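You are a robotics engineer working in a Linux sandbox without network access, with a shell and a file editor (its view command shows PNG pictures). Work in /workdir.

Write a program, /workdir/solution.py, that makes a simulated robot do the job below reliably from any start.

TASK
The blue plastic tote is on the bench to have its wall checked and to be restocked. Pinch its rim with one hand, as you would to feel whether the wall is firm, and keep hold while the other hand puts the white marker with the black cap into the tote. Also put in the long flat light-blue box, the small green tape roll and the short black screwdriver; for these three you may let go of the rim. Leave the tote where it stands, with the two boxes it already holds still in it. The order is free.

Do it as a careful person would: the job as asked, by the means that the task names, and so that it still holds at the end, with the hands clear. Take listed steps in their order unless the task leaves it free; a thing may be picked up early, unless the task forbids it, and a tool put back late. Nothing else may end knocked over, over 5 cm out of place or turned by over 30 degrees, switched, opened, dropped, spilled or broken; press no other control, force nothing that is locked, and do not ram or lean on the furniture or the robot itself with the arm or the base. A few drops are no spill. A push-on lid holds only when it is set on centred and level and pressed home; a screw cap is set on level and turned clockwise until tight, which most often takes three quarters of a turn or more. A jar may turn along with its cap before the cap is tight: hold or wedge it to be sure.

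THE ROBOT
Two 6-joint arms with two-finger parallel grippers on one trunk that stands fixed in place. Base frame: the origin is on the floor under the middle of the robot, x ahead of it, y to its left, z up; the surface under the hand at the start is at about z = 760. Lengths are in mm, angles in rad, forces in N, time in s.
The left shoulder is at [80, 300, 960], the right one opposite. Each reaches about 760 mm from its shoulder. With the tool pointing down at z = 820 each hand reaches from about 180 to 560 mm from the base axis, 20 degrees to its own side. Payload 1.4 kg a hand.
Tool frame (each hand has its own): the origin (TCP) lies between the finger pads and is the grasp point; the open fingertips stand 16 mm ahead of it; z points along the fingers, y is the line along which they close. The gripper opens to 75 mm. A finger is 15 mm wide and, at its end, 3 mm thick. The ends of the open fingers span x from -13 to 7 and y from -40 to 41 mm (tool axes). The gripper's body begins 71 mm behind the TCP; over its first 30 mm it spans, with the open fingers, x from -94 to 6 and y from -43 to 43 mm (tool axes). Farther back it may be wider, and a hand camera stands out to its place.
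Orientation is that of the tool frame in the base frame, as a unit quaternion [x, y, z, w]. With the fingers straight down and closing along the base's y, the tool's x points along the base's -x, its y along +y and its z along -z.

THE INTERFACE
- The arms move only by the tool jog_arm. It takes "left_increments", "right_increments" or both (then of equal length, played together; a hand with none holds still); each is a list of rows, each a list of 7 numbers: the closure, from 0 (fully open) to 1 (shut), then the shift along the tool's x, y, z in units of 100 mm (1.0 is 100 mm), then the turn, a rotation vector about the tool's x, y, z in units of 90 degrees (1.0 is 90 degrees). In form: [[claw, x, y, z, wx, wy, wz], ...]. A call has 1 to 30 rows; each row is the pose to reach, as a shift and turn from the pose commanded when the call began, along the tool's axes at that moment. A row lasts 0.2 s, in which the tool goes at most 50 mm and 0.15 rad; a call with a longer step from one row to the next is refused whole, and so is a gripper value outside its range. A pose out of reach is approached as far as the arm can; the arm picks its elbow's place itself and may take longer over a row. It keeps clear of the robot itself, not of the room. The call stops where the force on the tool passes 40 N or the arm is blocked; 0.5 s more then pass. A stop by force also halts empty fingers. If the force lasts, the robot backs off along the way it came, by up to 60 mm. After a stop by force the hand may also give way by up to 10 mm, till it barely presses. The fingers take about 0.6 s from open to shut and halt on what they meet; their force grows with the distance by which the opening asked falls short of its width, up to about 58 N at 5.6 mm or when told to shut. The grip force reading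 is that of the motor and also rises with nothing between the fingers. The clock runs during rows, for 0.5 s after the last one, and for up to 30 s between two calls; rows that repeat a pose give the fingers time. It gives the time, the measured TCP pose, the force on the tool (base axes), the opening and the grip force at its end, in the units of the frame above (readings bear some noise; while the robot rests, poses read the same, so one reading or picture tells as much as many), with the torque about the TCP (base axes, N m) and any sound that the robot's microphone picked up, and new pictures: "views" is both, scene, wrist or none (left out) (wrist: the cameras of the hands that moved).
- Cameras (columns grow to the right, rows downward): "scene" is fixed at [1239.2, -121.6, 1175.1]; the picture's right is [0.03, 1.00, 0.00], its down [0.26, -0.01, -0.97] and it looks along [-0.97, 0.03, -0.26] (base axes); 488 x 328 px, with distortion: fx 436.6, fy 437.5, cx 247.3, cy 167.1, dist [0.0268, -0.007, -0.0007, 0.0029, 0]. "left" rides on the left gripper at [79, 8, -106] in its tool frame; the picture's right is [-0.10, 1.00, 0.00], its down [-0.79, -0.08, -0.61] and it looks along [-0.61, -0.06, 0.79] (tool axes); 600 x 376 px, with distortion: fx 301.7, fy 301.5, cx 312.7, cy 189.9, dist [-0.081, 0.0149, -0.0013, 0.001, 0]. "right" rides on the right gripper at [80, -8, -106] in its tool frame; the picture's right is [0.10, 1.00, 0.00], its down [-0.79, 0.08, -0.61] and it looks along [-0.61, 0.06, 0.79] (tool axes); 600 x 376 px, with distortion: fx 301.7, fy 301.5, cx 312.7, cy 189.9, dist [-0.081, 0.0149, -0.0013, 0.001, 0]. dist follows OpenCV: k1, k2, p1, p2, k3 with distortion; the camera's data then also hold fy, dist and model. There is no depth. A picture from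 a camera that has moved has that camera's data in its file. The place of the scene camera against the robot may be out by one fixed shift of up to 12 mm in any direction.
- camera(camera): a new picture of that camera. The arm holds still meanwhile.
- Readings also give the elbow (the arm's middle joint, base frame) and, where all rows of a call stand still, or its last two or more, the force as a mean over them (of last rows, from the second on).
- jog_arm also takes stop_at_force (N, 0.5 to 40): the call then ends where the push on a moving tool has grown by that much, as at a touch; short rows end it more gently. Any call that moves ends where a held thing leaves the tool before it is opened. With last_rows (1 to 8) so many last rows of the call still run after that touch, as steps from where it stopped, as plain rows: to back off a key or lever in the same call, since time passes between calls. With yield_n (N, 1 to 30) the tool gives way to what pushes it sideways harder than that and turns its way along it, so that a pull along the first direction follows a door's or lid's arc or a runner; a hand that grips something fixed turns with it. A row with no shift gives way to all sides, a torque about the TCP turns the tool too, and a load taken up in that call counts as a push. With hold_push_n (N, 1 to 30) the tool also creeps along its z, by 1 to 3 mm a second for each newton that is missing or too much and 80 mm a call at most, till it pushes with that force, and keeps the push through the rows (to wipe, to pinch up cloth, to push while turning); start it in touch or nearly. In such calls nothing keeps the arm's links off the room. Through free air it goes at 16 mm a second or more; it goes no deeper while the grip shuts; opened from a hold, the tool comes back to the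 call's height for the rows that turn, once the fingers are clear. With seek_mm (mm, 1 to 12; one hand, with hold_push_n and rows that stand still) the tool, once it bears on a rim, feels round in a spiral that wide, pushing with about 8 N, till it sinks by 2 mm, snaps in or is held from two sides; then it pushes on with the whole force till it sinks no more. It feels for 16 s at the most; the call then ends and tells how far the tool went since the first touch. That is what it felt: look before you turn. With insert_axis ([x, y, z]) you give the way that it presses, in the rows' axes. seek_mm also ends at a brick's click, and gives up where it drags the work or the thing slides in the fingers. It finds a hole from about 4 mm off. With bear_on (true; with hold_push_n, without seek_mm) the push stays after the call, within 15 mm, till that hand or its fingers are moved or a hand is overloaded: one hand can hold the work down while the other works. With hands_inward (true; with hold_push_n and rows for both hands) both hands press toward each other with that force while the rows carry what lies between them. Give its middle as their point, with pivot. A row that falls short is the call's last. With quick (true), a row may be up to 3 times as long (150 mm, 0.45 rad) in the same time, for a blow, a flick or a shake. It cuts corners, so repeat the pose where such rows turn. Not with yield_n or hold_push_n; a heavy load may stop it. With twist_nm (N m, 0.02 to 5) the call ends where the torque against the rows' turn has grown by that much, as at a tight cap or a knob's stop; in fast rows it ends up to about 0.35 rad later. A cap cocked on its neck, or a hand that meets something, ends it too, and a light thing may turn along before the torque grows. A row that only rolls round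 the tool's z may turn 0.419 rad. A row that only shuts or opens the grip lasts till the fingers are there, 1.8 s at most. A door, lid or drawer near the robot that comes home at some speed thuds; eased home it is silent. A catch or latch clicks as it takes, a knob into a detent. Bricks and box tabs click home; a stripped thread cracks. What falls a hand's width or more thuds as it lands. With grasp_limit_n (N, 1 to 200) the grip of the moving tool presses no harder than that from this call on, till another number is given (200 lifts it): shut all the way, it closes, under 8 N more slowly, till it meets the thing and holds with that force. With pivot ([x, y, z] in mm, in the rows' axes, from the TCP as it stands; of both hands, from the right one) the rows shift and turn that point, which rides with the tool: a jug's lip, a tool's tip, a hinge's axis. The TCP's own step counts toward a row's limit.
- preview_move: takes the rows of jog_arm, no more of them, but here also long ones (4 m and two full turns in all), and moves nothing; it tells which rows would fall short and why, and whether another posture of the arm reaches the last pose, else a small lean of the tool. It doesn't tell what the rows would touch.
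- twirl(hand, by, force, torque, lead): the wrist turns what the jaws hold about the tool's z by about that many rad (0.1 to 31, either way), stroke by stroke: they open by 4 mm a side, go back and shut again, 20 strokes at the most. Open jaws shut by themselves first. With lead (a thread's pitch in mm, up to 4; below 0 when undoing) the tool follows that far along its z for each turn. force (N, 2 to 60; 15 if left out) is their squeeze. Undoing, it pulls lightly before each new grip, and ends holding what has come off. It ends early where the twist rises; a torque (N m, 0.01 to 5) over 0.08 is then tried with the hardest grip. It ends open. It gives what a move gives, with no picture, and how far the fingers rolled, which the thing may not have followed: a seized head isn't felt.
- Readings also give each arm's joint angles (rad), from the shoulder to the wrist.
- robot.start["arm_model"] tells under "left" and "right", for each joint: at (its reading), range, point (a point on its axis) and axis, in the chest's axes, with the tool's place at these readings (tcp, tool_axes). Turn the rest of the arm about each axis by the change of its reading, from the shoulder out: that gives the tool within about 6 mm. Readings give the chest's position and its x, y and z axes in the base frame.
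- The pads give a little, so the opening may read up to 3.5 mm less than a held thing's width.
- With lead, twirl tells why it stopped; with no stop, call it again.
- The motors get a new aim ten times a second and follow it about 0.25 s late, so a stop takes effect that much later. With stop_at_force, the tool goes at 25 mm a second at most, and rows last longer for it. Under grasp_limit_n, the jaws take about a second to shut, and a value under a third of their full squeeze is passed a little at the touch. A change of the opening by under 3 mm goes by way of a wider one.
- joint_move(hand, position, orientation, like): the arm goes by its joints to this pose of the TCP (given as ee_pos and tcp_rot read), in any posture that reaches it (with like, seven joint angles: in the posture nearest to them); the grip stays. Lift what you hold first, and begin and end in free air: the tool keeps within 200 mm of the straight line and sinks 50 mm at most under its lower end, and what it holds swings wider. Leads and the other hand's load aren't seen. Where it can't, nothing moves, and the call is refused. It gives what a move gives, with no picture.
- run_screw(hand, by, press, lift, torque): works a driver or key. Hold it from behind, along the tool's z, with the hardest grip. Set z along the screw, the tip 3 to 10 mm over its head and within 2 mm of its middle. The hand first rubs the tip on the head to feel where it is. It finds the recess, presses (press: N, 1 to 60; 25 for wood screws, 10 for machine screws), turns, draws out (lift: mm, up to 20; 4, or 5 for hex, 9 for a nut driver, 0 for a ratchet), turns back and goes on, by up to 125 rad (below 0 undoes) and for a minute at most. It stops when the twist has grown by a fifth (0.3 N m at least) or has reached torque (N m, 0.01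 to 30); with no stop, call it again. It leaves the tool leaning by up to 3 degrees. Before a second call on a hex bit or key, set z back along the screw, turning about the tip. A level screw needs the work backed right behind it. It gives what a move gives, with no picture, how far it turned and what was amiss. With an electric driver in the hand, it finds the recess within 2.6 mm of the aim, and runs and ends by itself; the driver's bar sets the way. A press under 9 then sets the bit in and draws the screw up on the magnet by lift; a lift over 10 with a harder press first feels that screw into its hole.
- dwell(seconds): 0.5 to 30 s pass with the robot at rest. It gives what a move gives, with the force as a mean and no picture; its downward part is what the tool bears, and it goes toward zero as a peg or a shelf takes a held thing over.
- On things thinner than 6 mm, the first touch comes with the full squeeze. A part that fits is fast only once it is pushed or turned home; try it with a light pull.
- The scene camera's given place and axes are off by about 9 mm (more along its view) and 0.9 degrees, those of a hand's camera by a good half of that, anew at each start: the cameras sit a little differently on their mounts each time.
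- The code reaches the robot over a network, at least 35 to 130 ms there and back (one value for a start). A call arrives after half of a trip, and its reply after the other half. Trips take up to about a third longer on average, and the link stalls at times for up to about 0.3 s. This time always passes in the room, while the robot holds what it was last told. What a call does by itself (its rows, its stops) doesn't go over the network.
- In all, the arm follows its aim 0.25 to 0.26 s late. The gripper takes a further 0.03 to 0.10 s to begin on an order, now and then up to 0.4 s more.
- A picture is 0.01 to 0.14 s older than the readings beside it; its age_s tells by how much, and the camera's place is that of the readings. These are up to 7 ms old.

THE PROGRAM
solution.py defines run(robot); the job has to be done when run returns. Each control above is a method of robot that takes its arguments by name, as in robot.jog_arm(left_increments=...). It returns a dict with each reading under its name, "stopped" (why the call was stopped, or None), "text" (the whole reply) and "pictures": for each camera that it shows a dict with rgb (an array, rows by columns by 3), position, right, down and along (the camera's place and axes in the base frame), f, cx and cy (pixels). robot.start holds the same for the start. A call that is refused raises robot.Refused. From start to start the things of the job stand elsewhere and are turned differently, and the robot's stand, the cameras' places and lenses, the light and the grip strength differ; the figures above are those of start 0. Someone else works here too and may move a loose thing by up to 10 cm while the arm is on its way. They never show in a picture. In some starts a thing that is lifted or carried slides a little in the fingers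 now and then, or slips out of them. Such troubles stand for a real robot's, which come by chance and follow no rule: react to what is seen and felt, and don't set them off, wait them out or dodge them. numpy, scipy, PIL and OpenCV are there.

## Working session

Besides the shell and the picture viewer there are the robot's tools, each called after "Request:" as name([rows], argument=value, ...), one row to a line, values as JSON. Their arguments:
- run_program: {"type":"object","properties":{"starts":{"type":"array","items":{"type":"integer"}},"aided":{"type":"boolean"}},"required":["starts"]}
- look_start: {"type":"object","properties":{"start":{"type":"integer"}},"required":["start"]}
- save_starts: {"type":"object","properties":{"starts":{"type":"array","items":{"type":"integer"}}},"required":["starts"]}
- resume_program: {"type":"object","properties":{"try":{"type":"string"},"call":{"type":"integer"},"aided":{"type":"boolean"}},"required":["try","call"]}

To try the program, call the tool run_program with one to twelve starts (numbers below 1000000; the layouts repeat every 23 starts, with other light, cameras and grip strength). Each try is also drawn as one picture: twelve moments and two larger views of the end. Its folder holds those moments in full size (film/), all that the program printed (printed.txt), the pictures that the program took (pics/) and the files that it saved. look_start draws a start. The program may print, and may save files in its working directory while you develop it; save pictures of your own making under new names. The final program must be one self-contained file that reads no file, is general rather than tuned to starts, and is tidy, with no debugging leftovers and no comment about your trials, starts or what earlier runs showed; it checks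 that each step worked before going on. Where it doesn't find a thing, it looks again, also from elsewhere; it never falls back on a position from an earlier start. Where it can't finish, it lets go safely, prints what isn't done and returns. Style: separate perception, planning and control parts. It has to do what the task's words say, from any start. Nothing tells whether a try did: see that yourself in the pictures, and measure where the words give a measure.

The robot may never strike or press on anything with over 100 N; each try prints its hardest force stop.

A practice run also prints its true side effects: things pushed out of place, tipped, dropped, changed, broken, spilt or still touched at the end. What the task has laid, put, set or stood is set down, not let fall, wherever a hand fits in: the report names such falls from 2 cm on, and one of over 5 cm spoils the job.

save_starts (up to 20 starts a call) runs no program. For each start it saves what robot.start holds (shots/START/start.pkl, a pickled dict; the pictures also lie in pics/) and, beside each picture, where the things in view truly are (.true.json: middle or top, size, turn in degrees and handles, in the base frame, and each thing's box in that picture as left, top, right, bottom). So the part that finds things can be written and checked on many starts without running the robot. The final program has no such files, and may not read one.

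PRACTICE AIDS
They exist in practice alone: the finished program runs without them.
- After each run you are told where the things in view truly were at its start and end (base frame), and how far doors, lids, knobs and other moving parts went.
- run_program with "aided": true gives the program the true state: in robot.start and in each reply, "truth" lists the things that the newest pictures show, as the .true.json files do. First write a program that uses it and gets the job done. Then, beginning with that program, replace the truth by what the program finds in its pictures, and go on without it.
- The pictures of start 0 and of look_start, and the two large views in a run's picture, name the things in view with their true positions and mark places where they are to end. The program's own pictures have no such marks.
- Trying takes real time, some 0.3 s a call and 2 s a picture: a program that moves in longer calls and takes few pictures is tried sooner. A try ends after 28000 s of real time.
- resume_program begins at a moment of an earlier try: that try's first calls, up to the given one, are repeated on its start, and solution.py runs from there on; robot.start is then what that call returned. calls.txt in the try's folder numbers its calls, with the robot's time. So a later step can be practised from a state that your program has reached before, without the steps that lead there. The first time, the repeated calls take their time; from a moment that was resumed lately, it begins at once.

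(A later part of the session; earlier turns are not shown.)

```bash
cd /workdir && cat src/e_plan.py src/z_dev.py
```

```text
# ======================================================================================
# Planning
# ======================================================================================

BLOCKED = 100.0             # the cost of what can't be done
TIP_CLEARANCE = 2.0         # between the fingertips and the surface under a thing
RELEASE_WIDENING = 12.0
PINCH_OPENING = 38.0
CARRY_Z = TABLE_Z + RIM_HEIGHT + 40     # of the TCP, with a load
TRAVEL_Z = TABLE_Z + RIM_HEIGHT + 70    # of the TCP, empty


def upright(position, heading, lean):
    """A tool pose with the camera behind it, leaning so that the fingers point ahead."""
    return shift(position) @ turn(Z, heading) @ turn(Y, -lean) @ DOWN


def viewpoint(grip):
    """A pose from which the hand's camera has the place of a grip well in view."""
    back = (TRAVEL_Z + 15 - grip[2, 3]) / grip[2, 2]
    return grip @ shift(min(back, -90) * Z + 15 * X)


def overlook(side, tote):
    """A pose from which the hand's camera sees into the tote."""
    way = (place_of(tote) - [60, 300 * SIDES[side], 0]) * [1, 1, 0]
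    return upright(place_of(tote) - 75 * unit(way) + 230 * Z, 0.7 * np.arctan2(way[1], way[0]), 13 * DEG)


def route(side, start, goal, step):
    """Poses within reach that lead from start to goal, as straight as may be."""
    sweep = Posture(side, goal).heading - Posture(side, start).heading
    rest = untwist(turn(Z, -sweep) @ goal @ inverse(start))[3:]
    way = place_of(goal) - place_of(start)
    count = int(max(norm(way), 260 * (abs(sweep) + norm(rest))) / step) + 1
    share = np.arange(1, count + 1) / count
    poses = (shift(place_of(start) + np.outer(share, way)) @ turn(Z, share * sweep)
             @ spin(np.outer(share, rest)) @ shift(-place_of(start)) @ start)
    return within_reach(side, poses)


def in_short_steps(poses):
    """The same way, with no step longer than a row may be."""
    way = []
    for start, end in zip(poses, poses[1:]):
        step = untwist(inverse(start) @ end)
        count = int(max(norm(step[:3]) / 45, norm(step[3:]) / 0.13)) + 1
        way.extend(start @ twist(np.outer(np.arange(count) / count, step)))
    return np.array(way + [poses[-1]])


def within_reach(side, poses):
    """The poses, each shifted toward or away from the shoulder as little as brings it in reach."""
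    amounts = sorted(np.arange(-160, 82, 2.0), key=abs)
    choices = shift(np.multiply.outer(amounts, Posture(side, poses).outward)) @ poses
    first = np.argmax(Posture(side, choices).reach_slack > 3, 0)
    return choices[first, np.arange(len(poses))]


def clear_of_walls(tote, spheres):
    """The least distance of each set of spheres from the tote's walls."""
    local = apply(inverse(tote), spheres[..., :3])
    flat = np.abs(local[..., :2])
    outside = np.concatenate([flat - RIM_OUTER, local[..., 2:] - RIM_HEIGHT], -1)
    outer = norm(np.maximum(outside, 0)) + np.minimum(outside.max(-1), 0)
    inner = (RIM_INNER - flat).min(-1)
    distance = np.where(inner > 0, np.hypot(inner, np.maximum(outside[..., 2], 0)), outer)
    return (distance - spheres[..., 3]).min(-1)


def clear_of(obstacle, spheres):
    """The least distance of each set of spheres from the obstacle's spheres."""
    flat, least = spheres.reshape(-1, 4), np.inf
    for sphere in obstacle:
        least = np.minimum(least, cdist(flat[:, :3], sphere[None, :3])[:, 0] - sphere[3])
    return (least - flat[:, 3]).reshape(spheres.shape[:-1]).min(-1)


def squeeze_cost(room, ample, least):
    return np.where(room < least, BLOCKED, 3 * ramp(room, ample, least) ** 2)


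def rolled(thing, angle):
    """A turn about the line along which a thing is gripped."""
    return shift(thing.grip_height * Z) @ turn(X, angle) @ shift(-thing.grip_height * Z)


def tips_height(tool, gap):
    return apply(tool, fingertips(gap))[..., 2].min(-1)


class Transfer(NamedTuple):
    thing: Thing
    side: str
    grip: np.ndarray        # the tool's pose in the thing's frame, as it lies
    in_hand: np.ndarray     # the thing's pose in the tool's frame, once it is held
    spot: np.ndarray        # the thing's pose in the tote's frame, as it is let go
    cost: float


def release_pose(tote, transfer, in_hand):
    """The tool's pose that has the thing, as it truly sits in the hand, just over its spot."""
    thing, spot = transfer.thing, tote @ transfer.spot
    tool = spot @ inverse(transfer.in_hand)
    tool = shift(place_of(spot) - place_of(tool @ in_hand)) @ tool
    lowest = min(apply(tool @ in_hand, thing.points)[:, 2].min(),
                 tips_height(tool, thing.width + RELEASE_WIDENING) - 1)
    return raised(tool, STOCK_Z + 1.5 - lowest)


class Planner:
    """Chooses grips, spots in the tote and the place of the pinch, by what they cost."""

    def __init__(self, world):
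        self.world = world
        self.snags = np.zeros((0, 4))       # spheres where the fingers have failed to get

    def avoid(self, tool, gap):
        self.snags = np.vstack([self.snags, moved(tool, finger_spheres(gap)[:4])])

    def sides_for(self, thing):
        """Both sides, the nearer to the thing first."""
        leftward = self.world.pose(thing)[1, 3] - self.world.pose(TOTE)[1, 3]
        return sorted(SIDES, key=lambda side: -SIDES[side] * leftward)

    def transfers(self, things, side, other_arm):
        """The best transfer of the first thing that leaves room for the rest; None if there is none."""
        first = self._options(things[0], side, other_arm, things)
        options = [first] + [self._options(thing, self.sides_for(thing)[0], None, things)
                             for thing in things[1:]]
        options = [option for option in options if option is first or len(option.cost)]
        if not len(first.cost):
            return None
        axes = np.ix_(*[np.arange(len(option.cost)) for option in options])
        total = sum(option.cost.astype(np.float32)[axis] for option, axis in zip(options, axes))
        for later in range(len(options)):
            for earlier in range(later):
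                crowding = self._crowding(options[earlier], options[later])
                total = total + crowding[axes[earlier], axes[later]]
        best = np.unravel_index(total.argmin(), total.shape)[0]
        return Transfer(first.thing, side, *(column[best] for column in first[2:]))

    def pinch(self, side, thing):
        """The tool's pose, in the tote's frame, for a pinch that lets the other hand bring the thing."""
        across, along = (RIM_OUTER + RIM_INNER) / 2
        places = [(sign * across, y, 90 * DEG) for sign in (-1, 1) for y in range(-90, 91, 30)]
        places += [(x, sign * along, 0) for sign in (-1, 1) for x in range(-50, 51, 25)]
        places = np.array(places)
        flip, pitch, roll = grid([0, 180], range(-20, 31, 10), [-6, 0, 6]).T * DEG
        grips = (lying(places[:, :1], places[:, 1:2], RIM_HEIGHT - 2, places[:, 2:] + flip)
                 @ turn(X, roll) @ turn(Y, -pitch) @ DOWN @ shift([3, 0, -4]))
        tools = self.world.pose(TOTE) @ grips
        spheres = Posture(side, tools).spheres(PINCH_OPENING)
        own_side = ((spheres[..., 1] * SIDES[side]) - spheres[..., 3]).min(-1)
        cost = (self._reach_cost(side, raised(tools, 35)) + (pitch / (30 * DEG)) ** 2
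                + (roll / (6 * DEG)) ** 2 + self._snag_cost(spheres)
                + squeeze_cost(clear_of_walls(self.world.pose(TOTE), spheres), 7, 4))
        order = cost - own_side / 40
        best, least = None, BLOCKED
        for i in np.argsort(order.min(1))[:6]:
            k = order[i].argmin()
            transfer = self._options(thing, OTHER[side], spheres[i, k], [thing])
            total = cost[i, k] + transfer.cost.min(initial=BLOCKED)
            if total < least:
                best, least = grips[i, k], total
        return best

    def _reach_cost(self, side, tools):
        posture = Posture(side, self.world.read_tool(side, tools))
        return squeeze_cost(posture.slack, 28, 5) + 0.3 * (posture.swivel / (90 * DEG)) ** 2

    def _snag_cost(self, spheres):
        return 5 * ramp(clear_of(self.snags, spheres), 14, 0) if len(self.snags) else 0

    def _obstacle_cost(self, spheres, ignored, other_arm):
        room = clear_of_walls(self.world.pose(TOTE), spheres)
        for thing in GOODS:
            if self.world.knows(thing) and thing not in ignored:
                room = np.minimum(room, clear_of(moved(self.world.pose(thing), thing.spheres), spheres))
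        cost = squeeze_cost(room, 16, 3) + self._snag_cost(spheres)
        return cost if other_arm is None else cost + squeeze_cost(clear_of(other_arm, spheres), 55, 15)

    def _grips(self, thing, side, other_arm):
        """For each way of holding a thing, the best way to take it up: grip, in-hand pose, cost."""
        flips, spins = ([0], np.arange(0, 360, 15)) if thing.round else ([0, 180], [0])
        along, flip, pitch = grid(thing.grip_places, flips, range(-15, 41, 5)).T[..., None]
        spin_angle, roll = grid(spins, [0] if thing.round else [0, -4, 4, -8, 8, -12, 12]).T
        hold = (lying(along, 0, thing.grip_height, flip * DEG) @ turn(Y, -pitch * DEG) @ DOWN
                @ shift(3 * X))
        attitude = turn(Z, spin_angle * DEG) @ rolled(thing, roll * DEG)
        grip = attitude @ hold
        depth = (TIP_CLEARANCE - tips_height(grip, thing.opening)) / grip[..., 2, 2]
        hold = hold @ shift(depth[..., None] * Z)
        grip = attitude @ hold
        tools = self.world.pose(thing) @ grip
        spheres = Posture(side, tools).spheres(thing.opening)
        beyond = np.where(spheres[..., 2] - spheres[..., 3] < TABLE_Z + 110,
                          spheres[..., 0] + spheres[..., 3], 0).max(-1) - tools[..., 0, 3]
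        cost = (self._reach_cost(side, raised(tools, thing.height + 5))
                + 2 * ramp(Posture(side, at_height(tools, CARRY_Z)).reach_slack, 5, -40)
                + self._obstacle_cost(spheres, [thing], other_arm) + 0.5 * ramp(beyond, 70, 120)
                + (pitch / 30) ** 2 + (roll / 7) ** 2 + np.abs(along - thing.grip_places[0]) / 25)
        rows, best = np.arange(len(cost)), cost.argmin(1)
        possible = cost[rows, best] < BLOCKED
        rows, best = rows[possible], best[possible]
        return grip[rows, best], inverse(hold[rows, best]), cost[rows, best]

    @staticmethod
    def _spots(thing):
        """Poses in the tote's frame in which a thing rests wholly on the two boxes."""
        x, y, yaw = grid(range(-60, 61, 12), range(-66, 67, 22), thing.spot_yaws).T
        spots = lying(x, y, STOCK_HEIGHT, yaw)
        borne = (np.abs(moved(spots, thing.spheres)[..., :2]) <= [72, 93]).all((1, 2))
        may_roll_off = (thing is MARKER) & (x != 0)
        return spots[borne], 2.0 * may_roll_off[borne]

    def _options(self, thing, side, other_arm, to_be_moved):
        """The possible transfers of a thing, as a Transfer of arrays: the best for each spot."""
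        grips, in_hands, grip_costs = self._grips(thing, side, other_arm)
        spots, spot_costs = self._spots(thing)
        tote = self.world.pose(TOTE)
        spot_costs = spot_costs + self._obstacle_cost(moved(tote @ spots, thing.spheres), to_be_moved, None)
        rolls = np.arange(-thing.max_roll, thing.max_roll + DEG, 8 * DEG)
        s, g, r = grid(np.flatnonzero(spot_costs < BLOCKED), range(len(grips)),
                       range(len(rolls))).reshape(-1, 3).T.astype(int)
        poses = spots[s] @ rolled(thing, rolls)[r]
        tools = tote @ poses @ inverse(in_hands)[g]
        cost = spot_costs[s] + grip_costs[g] + 1.5 * (rolls[r] / thing.max_roll) ** 2
        keep = np.flatnonzero(Posture(side, tools).slack > -10)
        if len(keep):
            cost[keep] += self._reach_cost(side, at_height(tools[keep], CARRY_Z))
            keep = keep[_best_of_each(s[keep], cost[keep], 12 if other_arm is None else 60)]
        if len(keep):
            gap = thing.width + RELEASE_WIDENING
            above = at_height(tools[keep], CARRY_Z + 20)
            spheres = Posture(side, tools[keep]).spheres(gap)
            spheres = np.concatenate([spheres, Posture(side, above).spheres(gap)], 1)
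            cost[keep] += self._obstacle_cost(spheres, to_be_moved, other_arm)
            keep = keep[_best_of_each(s[keep], cost[keep], 1)]
            keep = keep[_best_of_each(dot(place_of(spots[s[keep]]), [1, 1000, 0]), cost[keep],
                                      len(thing.spot_yaws) // 2)]
        return Transfer(thing, side, grips[g[keep]], in_hands[g[keep]], poses[keep], cost[keep])

    @staticmethod
    def _crowding(earlier, later):
        """The cost of each later option beside each earlier one: the thing and its fingers need room."""
        fingers = finger_spheres(later.thing.width + RELEASE_WIDENING)[:24]
        spheres = np.concatenate([moved(later.spot, later.thing.spheres),
                                  moved(later.spot @ inverse(later.in_hand), fingers)], 1)
        room = [clear_of(moved(spot, earlier.thing.spheres), spheres) for spot in earlier.spot]
        return squeeze_cost(np.array(room), 16, 4).astype(np.float32)


def _best_of_each(groups, cost, count):
    """Indices of the cheapest possible entries, at most `count` of each group."""
    order = np.lexsort((cost, groups))
    rank = np.arange(len(order)) - np.searchsorted(groups[order], groups[order])
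    return order[(rank < count) & (cost[order] < BLOCKED)]




# ---------------- DEV HARNESS (not in the final program) ----------------
import pickle, traceback
np.set_printoptions(suppress=True, precision=1, linewidth=200)
_NAMES={TOTE:'blue tote',MARKER:'marker pen',BOX:'nozzle strip box',TAPE:'insulating tape',SCREWDRIVER:'stubby screwdriver'}
_LOG={'calls':[],'obs':[],'inhand':[]}; _TRUTH={}; _LINES=[]
def _say(*a): _LINES.append(' '.join(str(x) for x in a))
class _Rec:
    def __init__(s,robot):
        s.robot=robot; s.start=robot.start; s.Refused=robot.Refused; s.note(robot.start); s.n=0
    def note(s,r):
        for t in r.get('truth') or []: _TRUTH[t['name']]=t
    def jog_arm(s,**k):
        r=s.robot.jog_arm(**k); s.note(r); s.n+=1
        _LOG['calls'].append((k,r))
        h='left' if 'left_increments' in k else 'right'; rows=np.array(k[h+'_increments'])
        if k['views']=='none': _say(f"  #{s.n} t{r['time_s']:.1f} {h[0]} n{len(rows)} d{rows[-1,1:4]*100} {'F' if 'stop_at_force' in k else ''} -> {r[h+'_ee_pos']} gap {r[h+'_finger_gap']} ff {r[h+'_finger_force']} F {r[h+'_contact_force']}", r['stopped'] or '', *[l for l in r['text'].split('\n') if not l.startswith(('time_s','left_','right_','chest','stopped')) and 'joints allow' not in l])
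        return r
def _tp(thing):
    t=_TRUTH.get(_NAMES[thing])
    return None if t is None else (lying(t['centre'][0],t['centre'][1],t['foot_top_z'][0],t['yaw']*DEG))
_match=Eyes._match; _FITS=[]
def _match2(view,camera,thing,pose,nudges):
    f=_match(view,camera,thing,pose,nudges); _FITS.append((thing,f,view,camera)); return f
Eyes._match=staticmethod(_match2)
def _err(s,thing,W=None):
    W=s.world.pose(thing) if W is None else W; e=f"at {W[:3,3].round()} {yaw_of(W)/DEG:.0f}"
    if _tp(thing) is not None: e+=f" err {(W[:2,3]-_tp(thing)[:2,3]).round()} {((yaw_of(W)-yaw_of(_tp(thing)))/DEG+90)%180-90:.0f}"
    return e
def _fs(f): return f"s{f.support:.2f} w{f.weakest:.2f} v{f.in_view:.2f}"
_disc=Eyes.discover
def _disc2(s,shots,thing,levels):
    _FITS.clear(); _disc(s,shots,thing,levels)
    c=sorted([(f.merit*np.sqrt(likeness(v,t,f.pose)),f,cam@f.pose,likeness(v,t,f.pose)) for t,f,v,cam in _FITS],key=lambda x:-x[0])
    other=[x for x in c if norm(x[2][:2,3]-c[0][2][:2,3])>50]
    _say('   DISCOVER',thing.name,'FOUND' if s.world.knows(thing) else 'NONE',*[f"| q{q:.2f} {_fs(f)} l{l:.2f} {_err(s,thing,W)}" for q,f,W,l in c[:1]+other[:1]])
Eyes.discover=_disc2
_obs=Eyes.track
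def _obs2(s,shot,wanted,held=None,in_hand=None):
    before=(s.world.state.copy(),s.world.covariance.copy(),{k.name:v for k,v in s.world.levels.items()})
    t0=s.world.true_tool(shot.side,shot.read); _FITS.clear()
    r=_obs(s,shot,wanted,held,in_hand)
    for t,f,_,_ in _FITS:
        if t in wanted and f.in_view>0.05: _say('     ','SEE' if t in r else 'no ',t.name[:8],_err(s,t),_fs(f))
    t1=s.world.true_tool(shot.side,shot.read); d=untwist(inverse(shot.read)@t1); c=untwist(inverse(t0)@t1)
    _say(f"    obs{len(_LOG['obs'])} {shot.side} hand err {d[:3].round()} {d[3:]/DEG} change {c[:3].round()} {c[3:]/DEG}",*[t.name[:4] for t in r if t not in wanted])
    tr=next((r_.get('truth') for _,r_ in _LOG['calls'][::-1] if r_.get('pictures',{}).get(shot.side) is shot.picture),None)
    _LOG['obs'].append(dict(shot=tuple(shot),wanted=[t.name for t in wanted],held=held and held.name,in_hand=in_hand,before=before,tool=t1,mount=s.mounts[shot.side],bench=s.bench_colours[shot.side],
        poses={t.name:s.world.pose(t) for t in s.world.levels},seen=[t.name for t in r],truth=tr,fits={t.name:tuple(f) for t,f,_,_ in _FITS}))
    return r
Eyes.track=_obs2
_ih=Eyes.in_hand
def _ih2(s,shot,thing,guess):
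    r=_ih(s,shot,thing,guess); d=untwist(inverse(guess)@r) if r is not None else None
    _say('    in hand',thing.name,*(('none',) if d is None else (d[:3],d[3:]/DEG)))
    _LOG['inhand'].append(dict(shot=tuple(shot),thing=thing.name,guess=guess,result=r,mount=s.mounts[shot.side],bench=s.bench_colours[shot.side]))
    return r
Eyes.in_hand=_ih2
def _wrap(name):
    f=getattr(Job,name)
    def g(s,*a,**k):
        extra=''
        if a and isinstance(a[0],Transfer):
            t=a[0]; tool=s.world.pose(TOTE)@t.spot@inverse(t.in_hand)
            extra=f"{t.thing.name} {t.side} cost {t.cost:.1f} spot {t.spot[:2,3]} {yaw_of(t.spot)/DEG:.0f} tilt {np.arccos(min(1,-tool[2,2]))/DEG:.0f} slack {Posture(t.side,tool).slack:.0f} goal {place_of(tool)}"
        _say('==',name,extra)
        try: return f(s,*a,**k)
        except Setback as e: _say('!!',e); raise
    setattr(Job,name,g)
for _n in ('survey','pinch_rim','plan','pick_up','set_down','release','put_back','withdraw'): _wrap(_n)
_run=run
def run(robot):
    try: _run(_Rec(robot))
    except Exception: print(traceback.format_exc())
    finally:
        open('trace.txt','w').write('\n'.join(_LINES)+'\n'); pickle.dump(_LOG,open('log.pkl','wb'))
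```

```bash
cd /workdir && cat src/f_act.py; ls runs dev; cat dev/dig.sh dev/nos.py dev/show.py dev/common.py
```

```text
# ======================================================================================
# Control
# ======================================================================================

class Setback(Exception):
    """A step didn't work out; it can be tried again."""


class Hands:
    """Moves the arms. The poses that go in and out are true ones, as far as the world knows."""

    STEP = 30.0         # mm a row
    ROWS = 20           # in a call
    TOUCH_FORCE = 18

    def __init__(self, robot, world):
        self.robot, self.world = robot, world
        self.readings = dict(robot.start)
        self.closure = {side: 0.0 for side in SIDES}

    def read(self, side):
        rotvec = Rotation.from_quat(self.readings[f"{side}_tcp_rot"]).as_rotvec()
        return shift(self.readings[f"{side}_ee_pos"]) @ spin(rotvec)

    def tool(self, side):
        return self.world.true_tool(side, self.read(side))

    def gap(self, side):
        return self.readings[f"{side}_finger_gap"]

    def grips(self, side, width):
        """Whether the fingers press on something of about this width."""
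        return width - 8 < self.gap(side) < width + 5 and self.readings[f"{side}_finger_force"] > 5

    def spheres(self, side):
        return Posture(side, self.tool(side)).spheres(self.gap(side))

    def miss(self, side, goal):
        """From the goal to the tool, in the base frame."""
        return place_of(self.tool(side)) - place_of(goal)

    def move(self, side, *goals, gap=None, step=STEP, **options):
        """Go through the poses in turn; tells whether the tool got to the last."""
        if gap is not None:
            self.closure[side] = 1 - gap / FULL_GAP
        poses = [self.read(side)]
        for goal in within_reach(side, self.world.read_tool(side, np.array(goals))):
            poses.extend(route(side, poses[-1], goal, step))
        poses = in_short_steps(poses)
        for first in range(0, len(poses) - 1, self.ROWS):
            rows = untwist(inverse(poses[first]) @ poses[first + 1:first + 1 + self.ROWS])
            if self._jog(side, rows, **options)["stopped"]:
                return False
        return apart(self.read(side), poses[-1])[0] < 35

    def rise(self, side, height):
        """Go straight up until the tool is truly this high."""
        for _ in range(3):
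            if self.tool(side)[2, 3] < height - 7:
                self.move(side, at_height(self.tool(side), height + 7))

    def descend(self, side, goal, heights):
        """Come down to these heights over the goal; tells whether nothing was in the way.

        The soft joints trail by some mm. Each stage makes up for the lag of the one before,
        and as the tool never turns back, the lag stays much the same.
        """
        for height in heights:
            stage = raised(goal, np.clip(self.miss(side, goal)[2], 0, height))
            options = {"stop_at_force": self.TOUCH_FORCE} if height < 10 else {}
            self.move(side, stage, **options)
            if height < 10 and self.miss(side, stage)[2] > 9:
                return False
        return True

    def settle(self, side, goal):
        """Close the last few mm to the goal, for as long as that gets the tool nearer."""
        before = np.inf
        while 1.5 < norm(self.miss(side, goal)) < before - 1:
            before = norm(self.miss(side, goal))
            self.descend(side, goal, [0])

    def open_to(self, side, gap):
        self.closure[side] = 1 - min(gap, FULL_GAP) / FULL_GAP
        self._jog(side, np.zeros((2, 6)))

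    def close(self, side, force):
        self.closure[side] = 1.0
        self._jog(side, np.zeros((4, 6)), grasp_limit_n=force)

    def shot(self, side):
        picture = self._jog(side, np.zeros((1, 6)), views="wrist")["pictures"][side]
        return Shot(side, picture, self.read(side), self.gap(side), self.spheres(OTHER[side]))

    def _jog(self, side, twists, views="none", **options):
        rows = np.c_[np.full(len(twists), self.closure[side]), twists / np.repeat([100, 90 * DEG], 3)]
        reply = self.robot.jog_arm(**{f"{side}_increments": rows.tolist()}, views=views, **options)
        self.readings.update(reply)
        self.world.follow(side, self.read(side))
        return reply


class Job:
    ATTEMPTS = 8
    GRIP_FORCE = 25
    PINCH_FORCE = 15
    # Places to look from: x, y (toward the hand's own side), z, heading (likewise), lean.
    SURVEY = [(300, 340, 1030, 25, 15), (370, 290, 1030, 0, 24), (300, 200, 1030, -35, 22)]
    SWEEP = [(260, 400, 980, 15, 5), (430, 440, 970, 10, 25), (440, 240, 970, -10, 25),
             (260, 180, 980, -20, 5)]
    REST = (280, 340, 1000, 0, 12)

    def __init__(self, robot):
        self.world = World()
        self.eyes = Eyes(self.world)
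        self.planner = Planner(self.world)
        self.hands = Hands(robot, self.world)
        self.last_side = None       # the side that last reached for something
        self.pinching = None        # the side that holds the rim
        self.load = None            # the transfer under way, and the tool's pose where it began
        self.lifted = set()
        self.fallen = set()         # left the fingers and haven't been set down since
        self.unseen = set()         # set down in the tote, but not made out there

    # ---- the whole job

    def do(self):
        self.survey()
        for thing in GOODS:
            self.persist(thing)
            self.let_go_of_rim()

    def persist(self, thing):
        for _ in range(self.ATTEMPTS):
            if not (self.find(TOTE) and self.find(thing)):
                return
            if self.world.in_tote(thing) and thing not in self.fallen:
                return
            try:
                self.stow(thing)
            except Setback as setback:
                print(f"{thing.name}: {setback}")
                self.put_back()

    def stow(self, thing):
        if thing is MARKER and not self.pinching:
            self.pinch_rim()
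        transfer = self.plan(thing)
        self.pick_up(transfer)
        self.set_down(transfer)

    def plan(self, thing):
        later = [other for other in GOODS[GOODS.index(thing) + 1:] if self.world.knows(other)]
        for side in self.planner.sides_for(thing):
            if side != self.pinching:
                self.rest(OTHER[side])
                transfer = self.planner.transfers([thing] + later, side, self.hands.spheres(OTHER[side]))
                if transfer:
                    return transfer
        self.let_go_of_rim()
        self.start_over(thing)
        raise Setback("there is no way to take it up and bring it into the tote")

    def start_over(self, thing):
        """With no plan for a thing: leave it if it is in the tote, or else look for it anew."""
        if self.world.in_tote(thing):
            self.fallen.discard(thing)
        else:
            self.world.forget(thing)

    def withdraw(self):
        """Leave both hands empty and clear."""
        self.put_back()
        self.let_go_of_rim()
        for side in SIDES:
            self.rest(side)

    def report(self):
        for thing in GOODS:
            if not self.world.in_tote(thing):
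                print(f"Not done: the {thing.name} isn't in the tote, as far as can be seen.")
            elif thing in self.unseen:
                print(f"The {thing.name} was set down in the tote, but can't be made out there.")
            else:
                print(f"The {thing.name} is in the tote.")

    # ---- looking

    def station(self, side, x, y, z, heading, lean):
        return upright([x, y * SIDES[side], z], heading * SIDES[side] * DEG, lean * DEG)

    def travel(self, side, goal):
        """Take the empty hand there, above all that is on the bench; tells whether it arrived."""
        self.hands.rise(side, TRAVEL_Z)
        return self.hands.move(side, goal, gap=FULL_GAP)

    def rest(self, side):
        goal = self.station(side, *self.REST)
        if side != self.pinching and norm(self.hands.miss(side, goal)) > 40:
            self.travel(side, goal)

    def look(self, side, thing):
        return thing in self.eyes.track(self.hands.shot(side), [thing])

    def look_round(self, side, stations, into_tote=False):
        poses = [self.station(side, *station) for station in stations]
        if into_tote:
            poses.append(overlook(side, self.world.pose(TOTE)))
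        shots = []
        for pose in poses:
            self.travel(side, pose)
            shots.append(self.hands.shot(side))
        self.rest(side)
        return shots

    def survey(self):
        shots = []
        for side in SIDES:
            own = self.look_round(side, self.SURVEY)
            self.eyes.calibrate(own)
            shots += reversed(own)
        for things in ([TOTE], GOODS):
            for thing in things:
                self.eyes.discover(shots, thing, [TABLE_Z])
            for shot in shots:
                self.eyes.track(shot, things)

    def find(self, thing):
        """Look round with each hand until the thing's place is known; tells whether it is."""
        into_tote = thing in self.lifted
        sides = sorted(SIDES, key=lambda side: (side == self.pinching, side != self.last_side))
        for side, stations in product(sides, (self.SURVEY, self.SWEEP)):
            if self.world.knows(thing):
                break
            if side == self.pinching:
                self.let_go_of_rim()
            self.rest(OTHER[side])
            shots = self.look_round(side, stations, into_tote)
            self.eyes.discover(shots, thing, [TABLE_Z, STOCK_Z] if into_tote else [TABLE_Z])
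            for shot in shots:
                self.eyes.track(shot, [TOTE, thing])
        return self.world.knows(thing)

    def confirm(self, side, thing, expected):
        """Look again; the thing must still be about where the plan took it to be."""
        if not self.look(side, thing):
            self.world.forget(thing)
            raise Setback(f"the {thing.name} isn't where it was")
        distance, angle = apart(expected, self.world.pose(thing))
        if distance > 20 or (angle > 10 * DEG and not thing.round):
            raise Setback(f"the {thing.name} lies {distance:.0f} mm and {angle / DEG:.0f} degrees "
                          "from where it was thought to be")

    # ---- reaching

    def reach_for(self, side, thing, grip, width, opening, depth):
        """Bring the open fingers down round a thing, or its rim, looking at it on the way."""
        hands, expected, self.last_side = self.hands, self.world.pose(thing), side

        def aim():
            self.confirm(side, thing, expected)
            return self.world.pose(thing) @ grip

        def require(success, what):
            if not success:
                self.planner.avoid(goal, opening)
                raise Setback(f"the fingers didn't get {what} the {thing.name}")

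        goal = expected @ grip
        require(self.travel(side, viewpoint(goal)), "near")
        goal = aim()
        require(hands.move(side, at_height(goal, CARRY_Z + 10), raised(goal, depth + 25), gap=opening),
                "over")
        goal = aim()
        hands.descend(side, goal, [depth + 12, depth + 3])
        for _ in range(2):
            if norm(hands.miss(side, goal)[:2]) > 2:
                hands.descend(side, goal, [depth + 1])
        require(hands.descend(side, goal, [5]), "down round")
        goal = aim()
        hands.settle(side, goal)
        if 5 < hands.miss(side, goal)[2] < depth - 4 and opening > width + 15:
            # A finger may stand on something beside the thing; nearer to it, there may be room.
            hands.open_to(side, width + 5)
            hands.descend(side, goal, [0])
        require(norm(hands.miss(side, goal)) < 7, "down round")

    # ---- the rim

    def pinch_rim(self):
        for side in reversed(self.planner.sides_for(MARKER)):
            grip = self.planner.pinch(side, MARKER)
            if grip is not None:
                break
        else:
            self.start_over(MARKER)
            raise Setback("no place on the rim leaves room for the other hand")
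        self.rest(OTHER[side])
        self.reach_for(side, TOTE, grip, RIM_WIDTH, PINCH_OPENING, 18)
        self.hands.close(side, self.PINCH_FORCE)
        self.pinching = side
        self.check_pinch()

    def check_pinch(self):
        if self.pinching and not self.hands.grips(self.pinching, RIM_WIDTH):
            self.put_back()
            self.planner.avoid(self.hands.tool(self.pinching), PINCH_OPENING)
            self.let_go_of_rim()
            raise Setback("the rim isn't between the fingers")

    def let_go_of_rim(self):
        side, self.pinching = self.pinching, None
        if side:
            self.hands.open_to(side, PINCH_OPENING)
            self.rest(side)

    # ---- the things

    def pick_up(self, transfer):
        thing, side = transfer.thing, transfer.side
        self.reach_for(side, thing, transfer.grip, thing.width, thing.opening, thing.height)
        self.hands.close(side, self.GRIP_FORCE)
        self.world.forget(thing)
        if not self.hands.grips(side, thing.width):
            self.hands.open_to(side, thing.opening)
            self.planner.avoid(self.hands.tool(side), thing.opening)
            raise Setback("the fingers didn't close on it")
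        self.load = transfer, self.hands.tool(side)
        self.lifted.add(thing)
        self.hands.rise(side, CARRY_Z)
        self.check_load()

    def check_load(self):
        transfer, _ = self.load
        if not self.hands.grips(transfer.side, transfer.thing.width):
            self.load = None
            self.fallen.add(transfer.thing)
            self.hands.open_to(transfer.side, transfer.thing.width + RELEASE_WIDENING)
            raise Setback("it has slipped out of the fingers")

    def set_down(self, transfer):
        hands, thing, side = self.hands, transfer.thing, transfer.side

        def require(success, what):
            self.check_load()
            self.check_pinch()
            if not success:
                self.planner.avoid(goal, thing.width)
                raise Setback(what)

        goal = release_pose(self.world.pose(TOTE), transfer, transfer.in_hand)
        require(hands.move(side, at_height(goal, CARRY_Z)), "the hand didn't get over the tote")
        shot = hands.shot(side)
        in_hand = self.eyes.in_hand(shot, thing, transfer.in_hand)
        require(TOTE in self.eyes.track(shot, [TOTE], thing, in_hand), "the tote isn't seen under it")
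        goal = release_pose(self.world.pose(TOTE), transfer, in_hand)
        for heights in ([34, 26], [8, 0]):
            require(hands.descend(side, goal, heights), "something is in the way in the tote")
        laid = hands.tool(side) @ in_hand
        self.release()
        self.check_stowed(side, thing, laid, viewpoint(goal))

    def check_stowed(self, side, thing, laid, view):
        """The thing must show in the tote, or at least nowhere else."""
        self.world.put(thing, laid, STOCK_Z)
        self.travel(side, view)
        if not self.look(side, thing):
            self.world.forget(thing)
            if not self.find(thing):
                self.world.put(thing, laid, STOCK_Z)
                self.unseen.add(thing)

    def put_back(self):
        """Set what a hand still holds down where it was taken up."""
        if self.load:
            transfer, origin = self.load
            self.hands.rise(transfer.side, CARRY_Z)
            self.hands.move(transfer.side, at_height(origin, CARRY_Z))
            self.hands.descend(transfer.side, raised(origin, 2), [26, 8, 0])
            self.release()

    def release(self):
        (transfer, _), self.load = self.load, None
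        self.fallen.discard(transfer.thing)
        self.hands.open_to(transfer.side, transfer.thing.width + RELEASE_WIDENING)
        self.hands.move(transfer.side, raised(self.hands.tool(transfer.side), 35), step=12)


def run(robot):
    job = Job(robot)
    try:
        job.do()
    except robot.Refused as refusal:
        print(f"Stopped early, as a move was refused: {refusal}")
    job.withdraw()
    job.report()
dev:
body.py
cal1.pkl
cal1.py
camerr.py
cand.pkl
cand.py
cand2.py
common.py
dig.sh
fric.py
lag.py
lib0.py
lm.png
lm.py
m_left_0.png
m_right_0.png
m_scene_0.png
m_scene_12.png
mont.py
mount.py
nos.py
obst.py
ov.py
prof.py
sdfit.py
shape.py
show.py
t1.py
tab.py
tplan.py
tri.py
z.png
z.py
zg.py

runs:
003_start0
004_start4
005_start2
006_start0
006_start11
006_start13
006_start18
006_start20
006_start7
007_start0
008_start0
008_start11
008_start18
008_start20
#!/bin/bash
# digest of runs: dig.sh 008 [pattern]
for d in /workdir/runs/$1_*; do echo "## $(basename $d)"; grep -E "${2:-DISCOVER|  no  |!!|reach|stopped}" $d/trace.txt | sed 's/  */ /g' | cut -c1-${W:-190} | uniq; done
exec(open('/workdir/dev/show.py').read())
for d in sorted(glob.glob(f'/workdir/runs/{int(sys.argv[1]):03d}_*')):
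    log=pickle.load(open(d+'/log.pkl','rb')); run=f"{int(sys.argv[1])}.{d.split('start')[1]}"
    for i,o in enumerate(log['obs']):
        if len(o['wanted'])==1 and i>=12:
            n=o['wanted'][0]; f=Fit(*o['fits'][n]) if n in o['fits'] else None
            if f is not None and (n not in o['seen'] or f.weakest<float(sys.argv[2])): print(f"{run}:{i} {n[:6]} {'seen' if n in o['seen'] else 'NO'} s{f.support:.2f} w{f.weakest:.2f} v{f.in_view:.2f}",'held' if o['held'] else '')
exec(open('/workdir/dev/common.py').read())
BYNAME={t.name:t for t in (TOTE,)+GOODS}
def picture(view,k): return cv2.resize((np.clip(view.image[:,:,::-1]/1.5,0,1)**0.8*255).astype(np.uint8),None,fx=k,fy=k,interpolation=cv2.INTER_CUBIC)
def overlay(im,view,parts,pose,k):
    S,uv,n,w,_,_=view.trace(pose,parts,3)
    for a,b,ww in zip(view.project(apply(pose,S)),uv,w):
        cv2.circle(im,tuple(np.round((a+0.5)*k-0.5).astype(int).tolist()),1,(0,0,255),-1)
        if ww>0.2: cv2.circle(im,tuple(np.round((b+0.5)*k-0.5).astype(int).tolist()),1,(0,255,0),-1)
def mkview(o):
    shot=Shot(*o['shot']); v=View(shot.picture,o['bench']); v.hide_gripper(inverse(o['mount']),shot.gap); return shot,v
def montage(ims,cols,path='/workdir/dev/z.png'):
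    while len(ims)%cols: ims.append(np.zeros_like(ims[0]))
    cv2.imwrite(path,np.vstack([np.hstack(ims[i:i+cols]) for i in range(0,len(ims),cols)]))
def rundir(run):
    a=str(run).split('.'); return glob.glob(f'/workdir/runs/{int(a[0]):03d}_'+('*' if len(a)<2 else 'start'+a[1]))[0]
def load(run): return pickle.load(open(rundir(run)+'/log.pkl','rb'))
if __name__=='__main__' and sys.argv[0].endswith('show.py'):
    ims=[]; n=len(sys.argv)-1; k=1.3 if n<=4 else 1 if n<=9 else 0.75; cache={}
    for a in sys.argv[1:]:
        run,i=a.split(':'); log=cache.get(run) or cache.setdefault(run,load(run))
        if i[0]=='h':
            o=log['inhand'][int(i[1:])]; shot,v=mkview(o); im=picture(v,k)
            overlay(im,v,BYNAME[o['thing']].parts,inverse(o['mount'])@(o['guess'] if o['result'] is None else o['result']),k)
        else:
            o=log['obs'][int(i)]; shot,v=mkview(o); im=picture(v,k); cam=o['tool']@o['mount']
            for nme,P in o['poses'].items():
                if nme in o['seen'] or nme in o['wanted']: overlay(im,v,BYNAME[nme].parts,o['fits'][nme][0] if 'fits' in o and nme in o['fits'] else inverse(cam)@P,k)
        m=cv2.resize(v.usable,None,fx=k,fy=k,interpolation=cv2.INTER_NEAREST).astype(np.uint8)
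        cv2.drawContours(im,cv2.findContours(m,cv2.RETR_LIST,cv2.CHAIN_APPROX_SIMPLE)[0],-1,(0,160,160),1)
        cv2.putText(im,a,(5,20),0,0.6,(0,255,255),2); ims.append(im)
    montage(ims,2 if n<=4 else 3 if n<=9 else 4)
import pickle,json,time,glob,sys,numpy as np
for f in sorted(glob.glob('/workdir/src/[a-y]_*.py')): exec(compile(open(f).read(),f,'exec'))
np.set_printoptions(suppress=True,precision=1,linewidth=220)
NAMES={TOTE:'blue tote',MARKER:'marker pen',BOX:'nozzle strip box',TAPE:'insulating tape',SCREWDRIVER:'stubby screwdriver'}
def layout(s):
    T={}
    for k in (s%23,s%23+23):
        for c in ('scene','left','right'):
            try: T.update({t['name']:t for t in json.load(open(f'/workdir/shots/{k}/pics/000_{c}.true.json'))['things']})
            except FileNotFoundError: pass
    return {th:lying(*T[n]['centre'][:2],760,T[n]['yaw']*DEG) for th,n in NAMES.items()}
def describe(side,tool):
    P=Posture(side,tool); a=tool[:3,2]
    return f"{side[0]} ({tool[0,3]:.0f},{tool[1,3]:.0f}) swiv {P.swivel/DEG:4.0f} tilt {np.arccos(-a[2])/DEG:2.0f} slack {P.slack:3.0f}"
```

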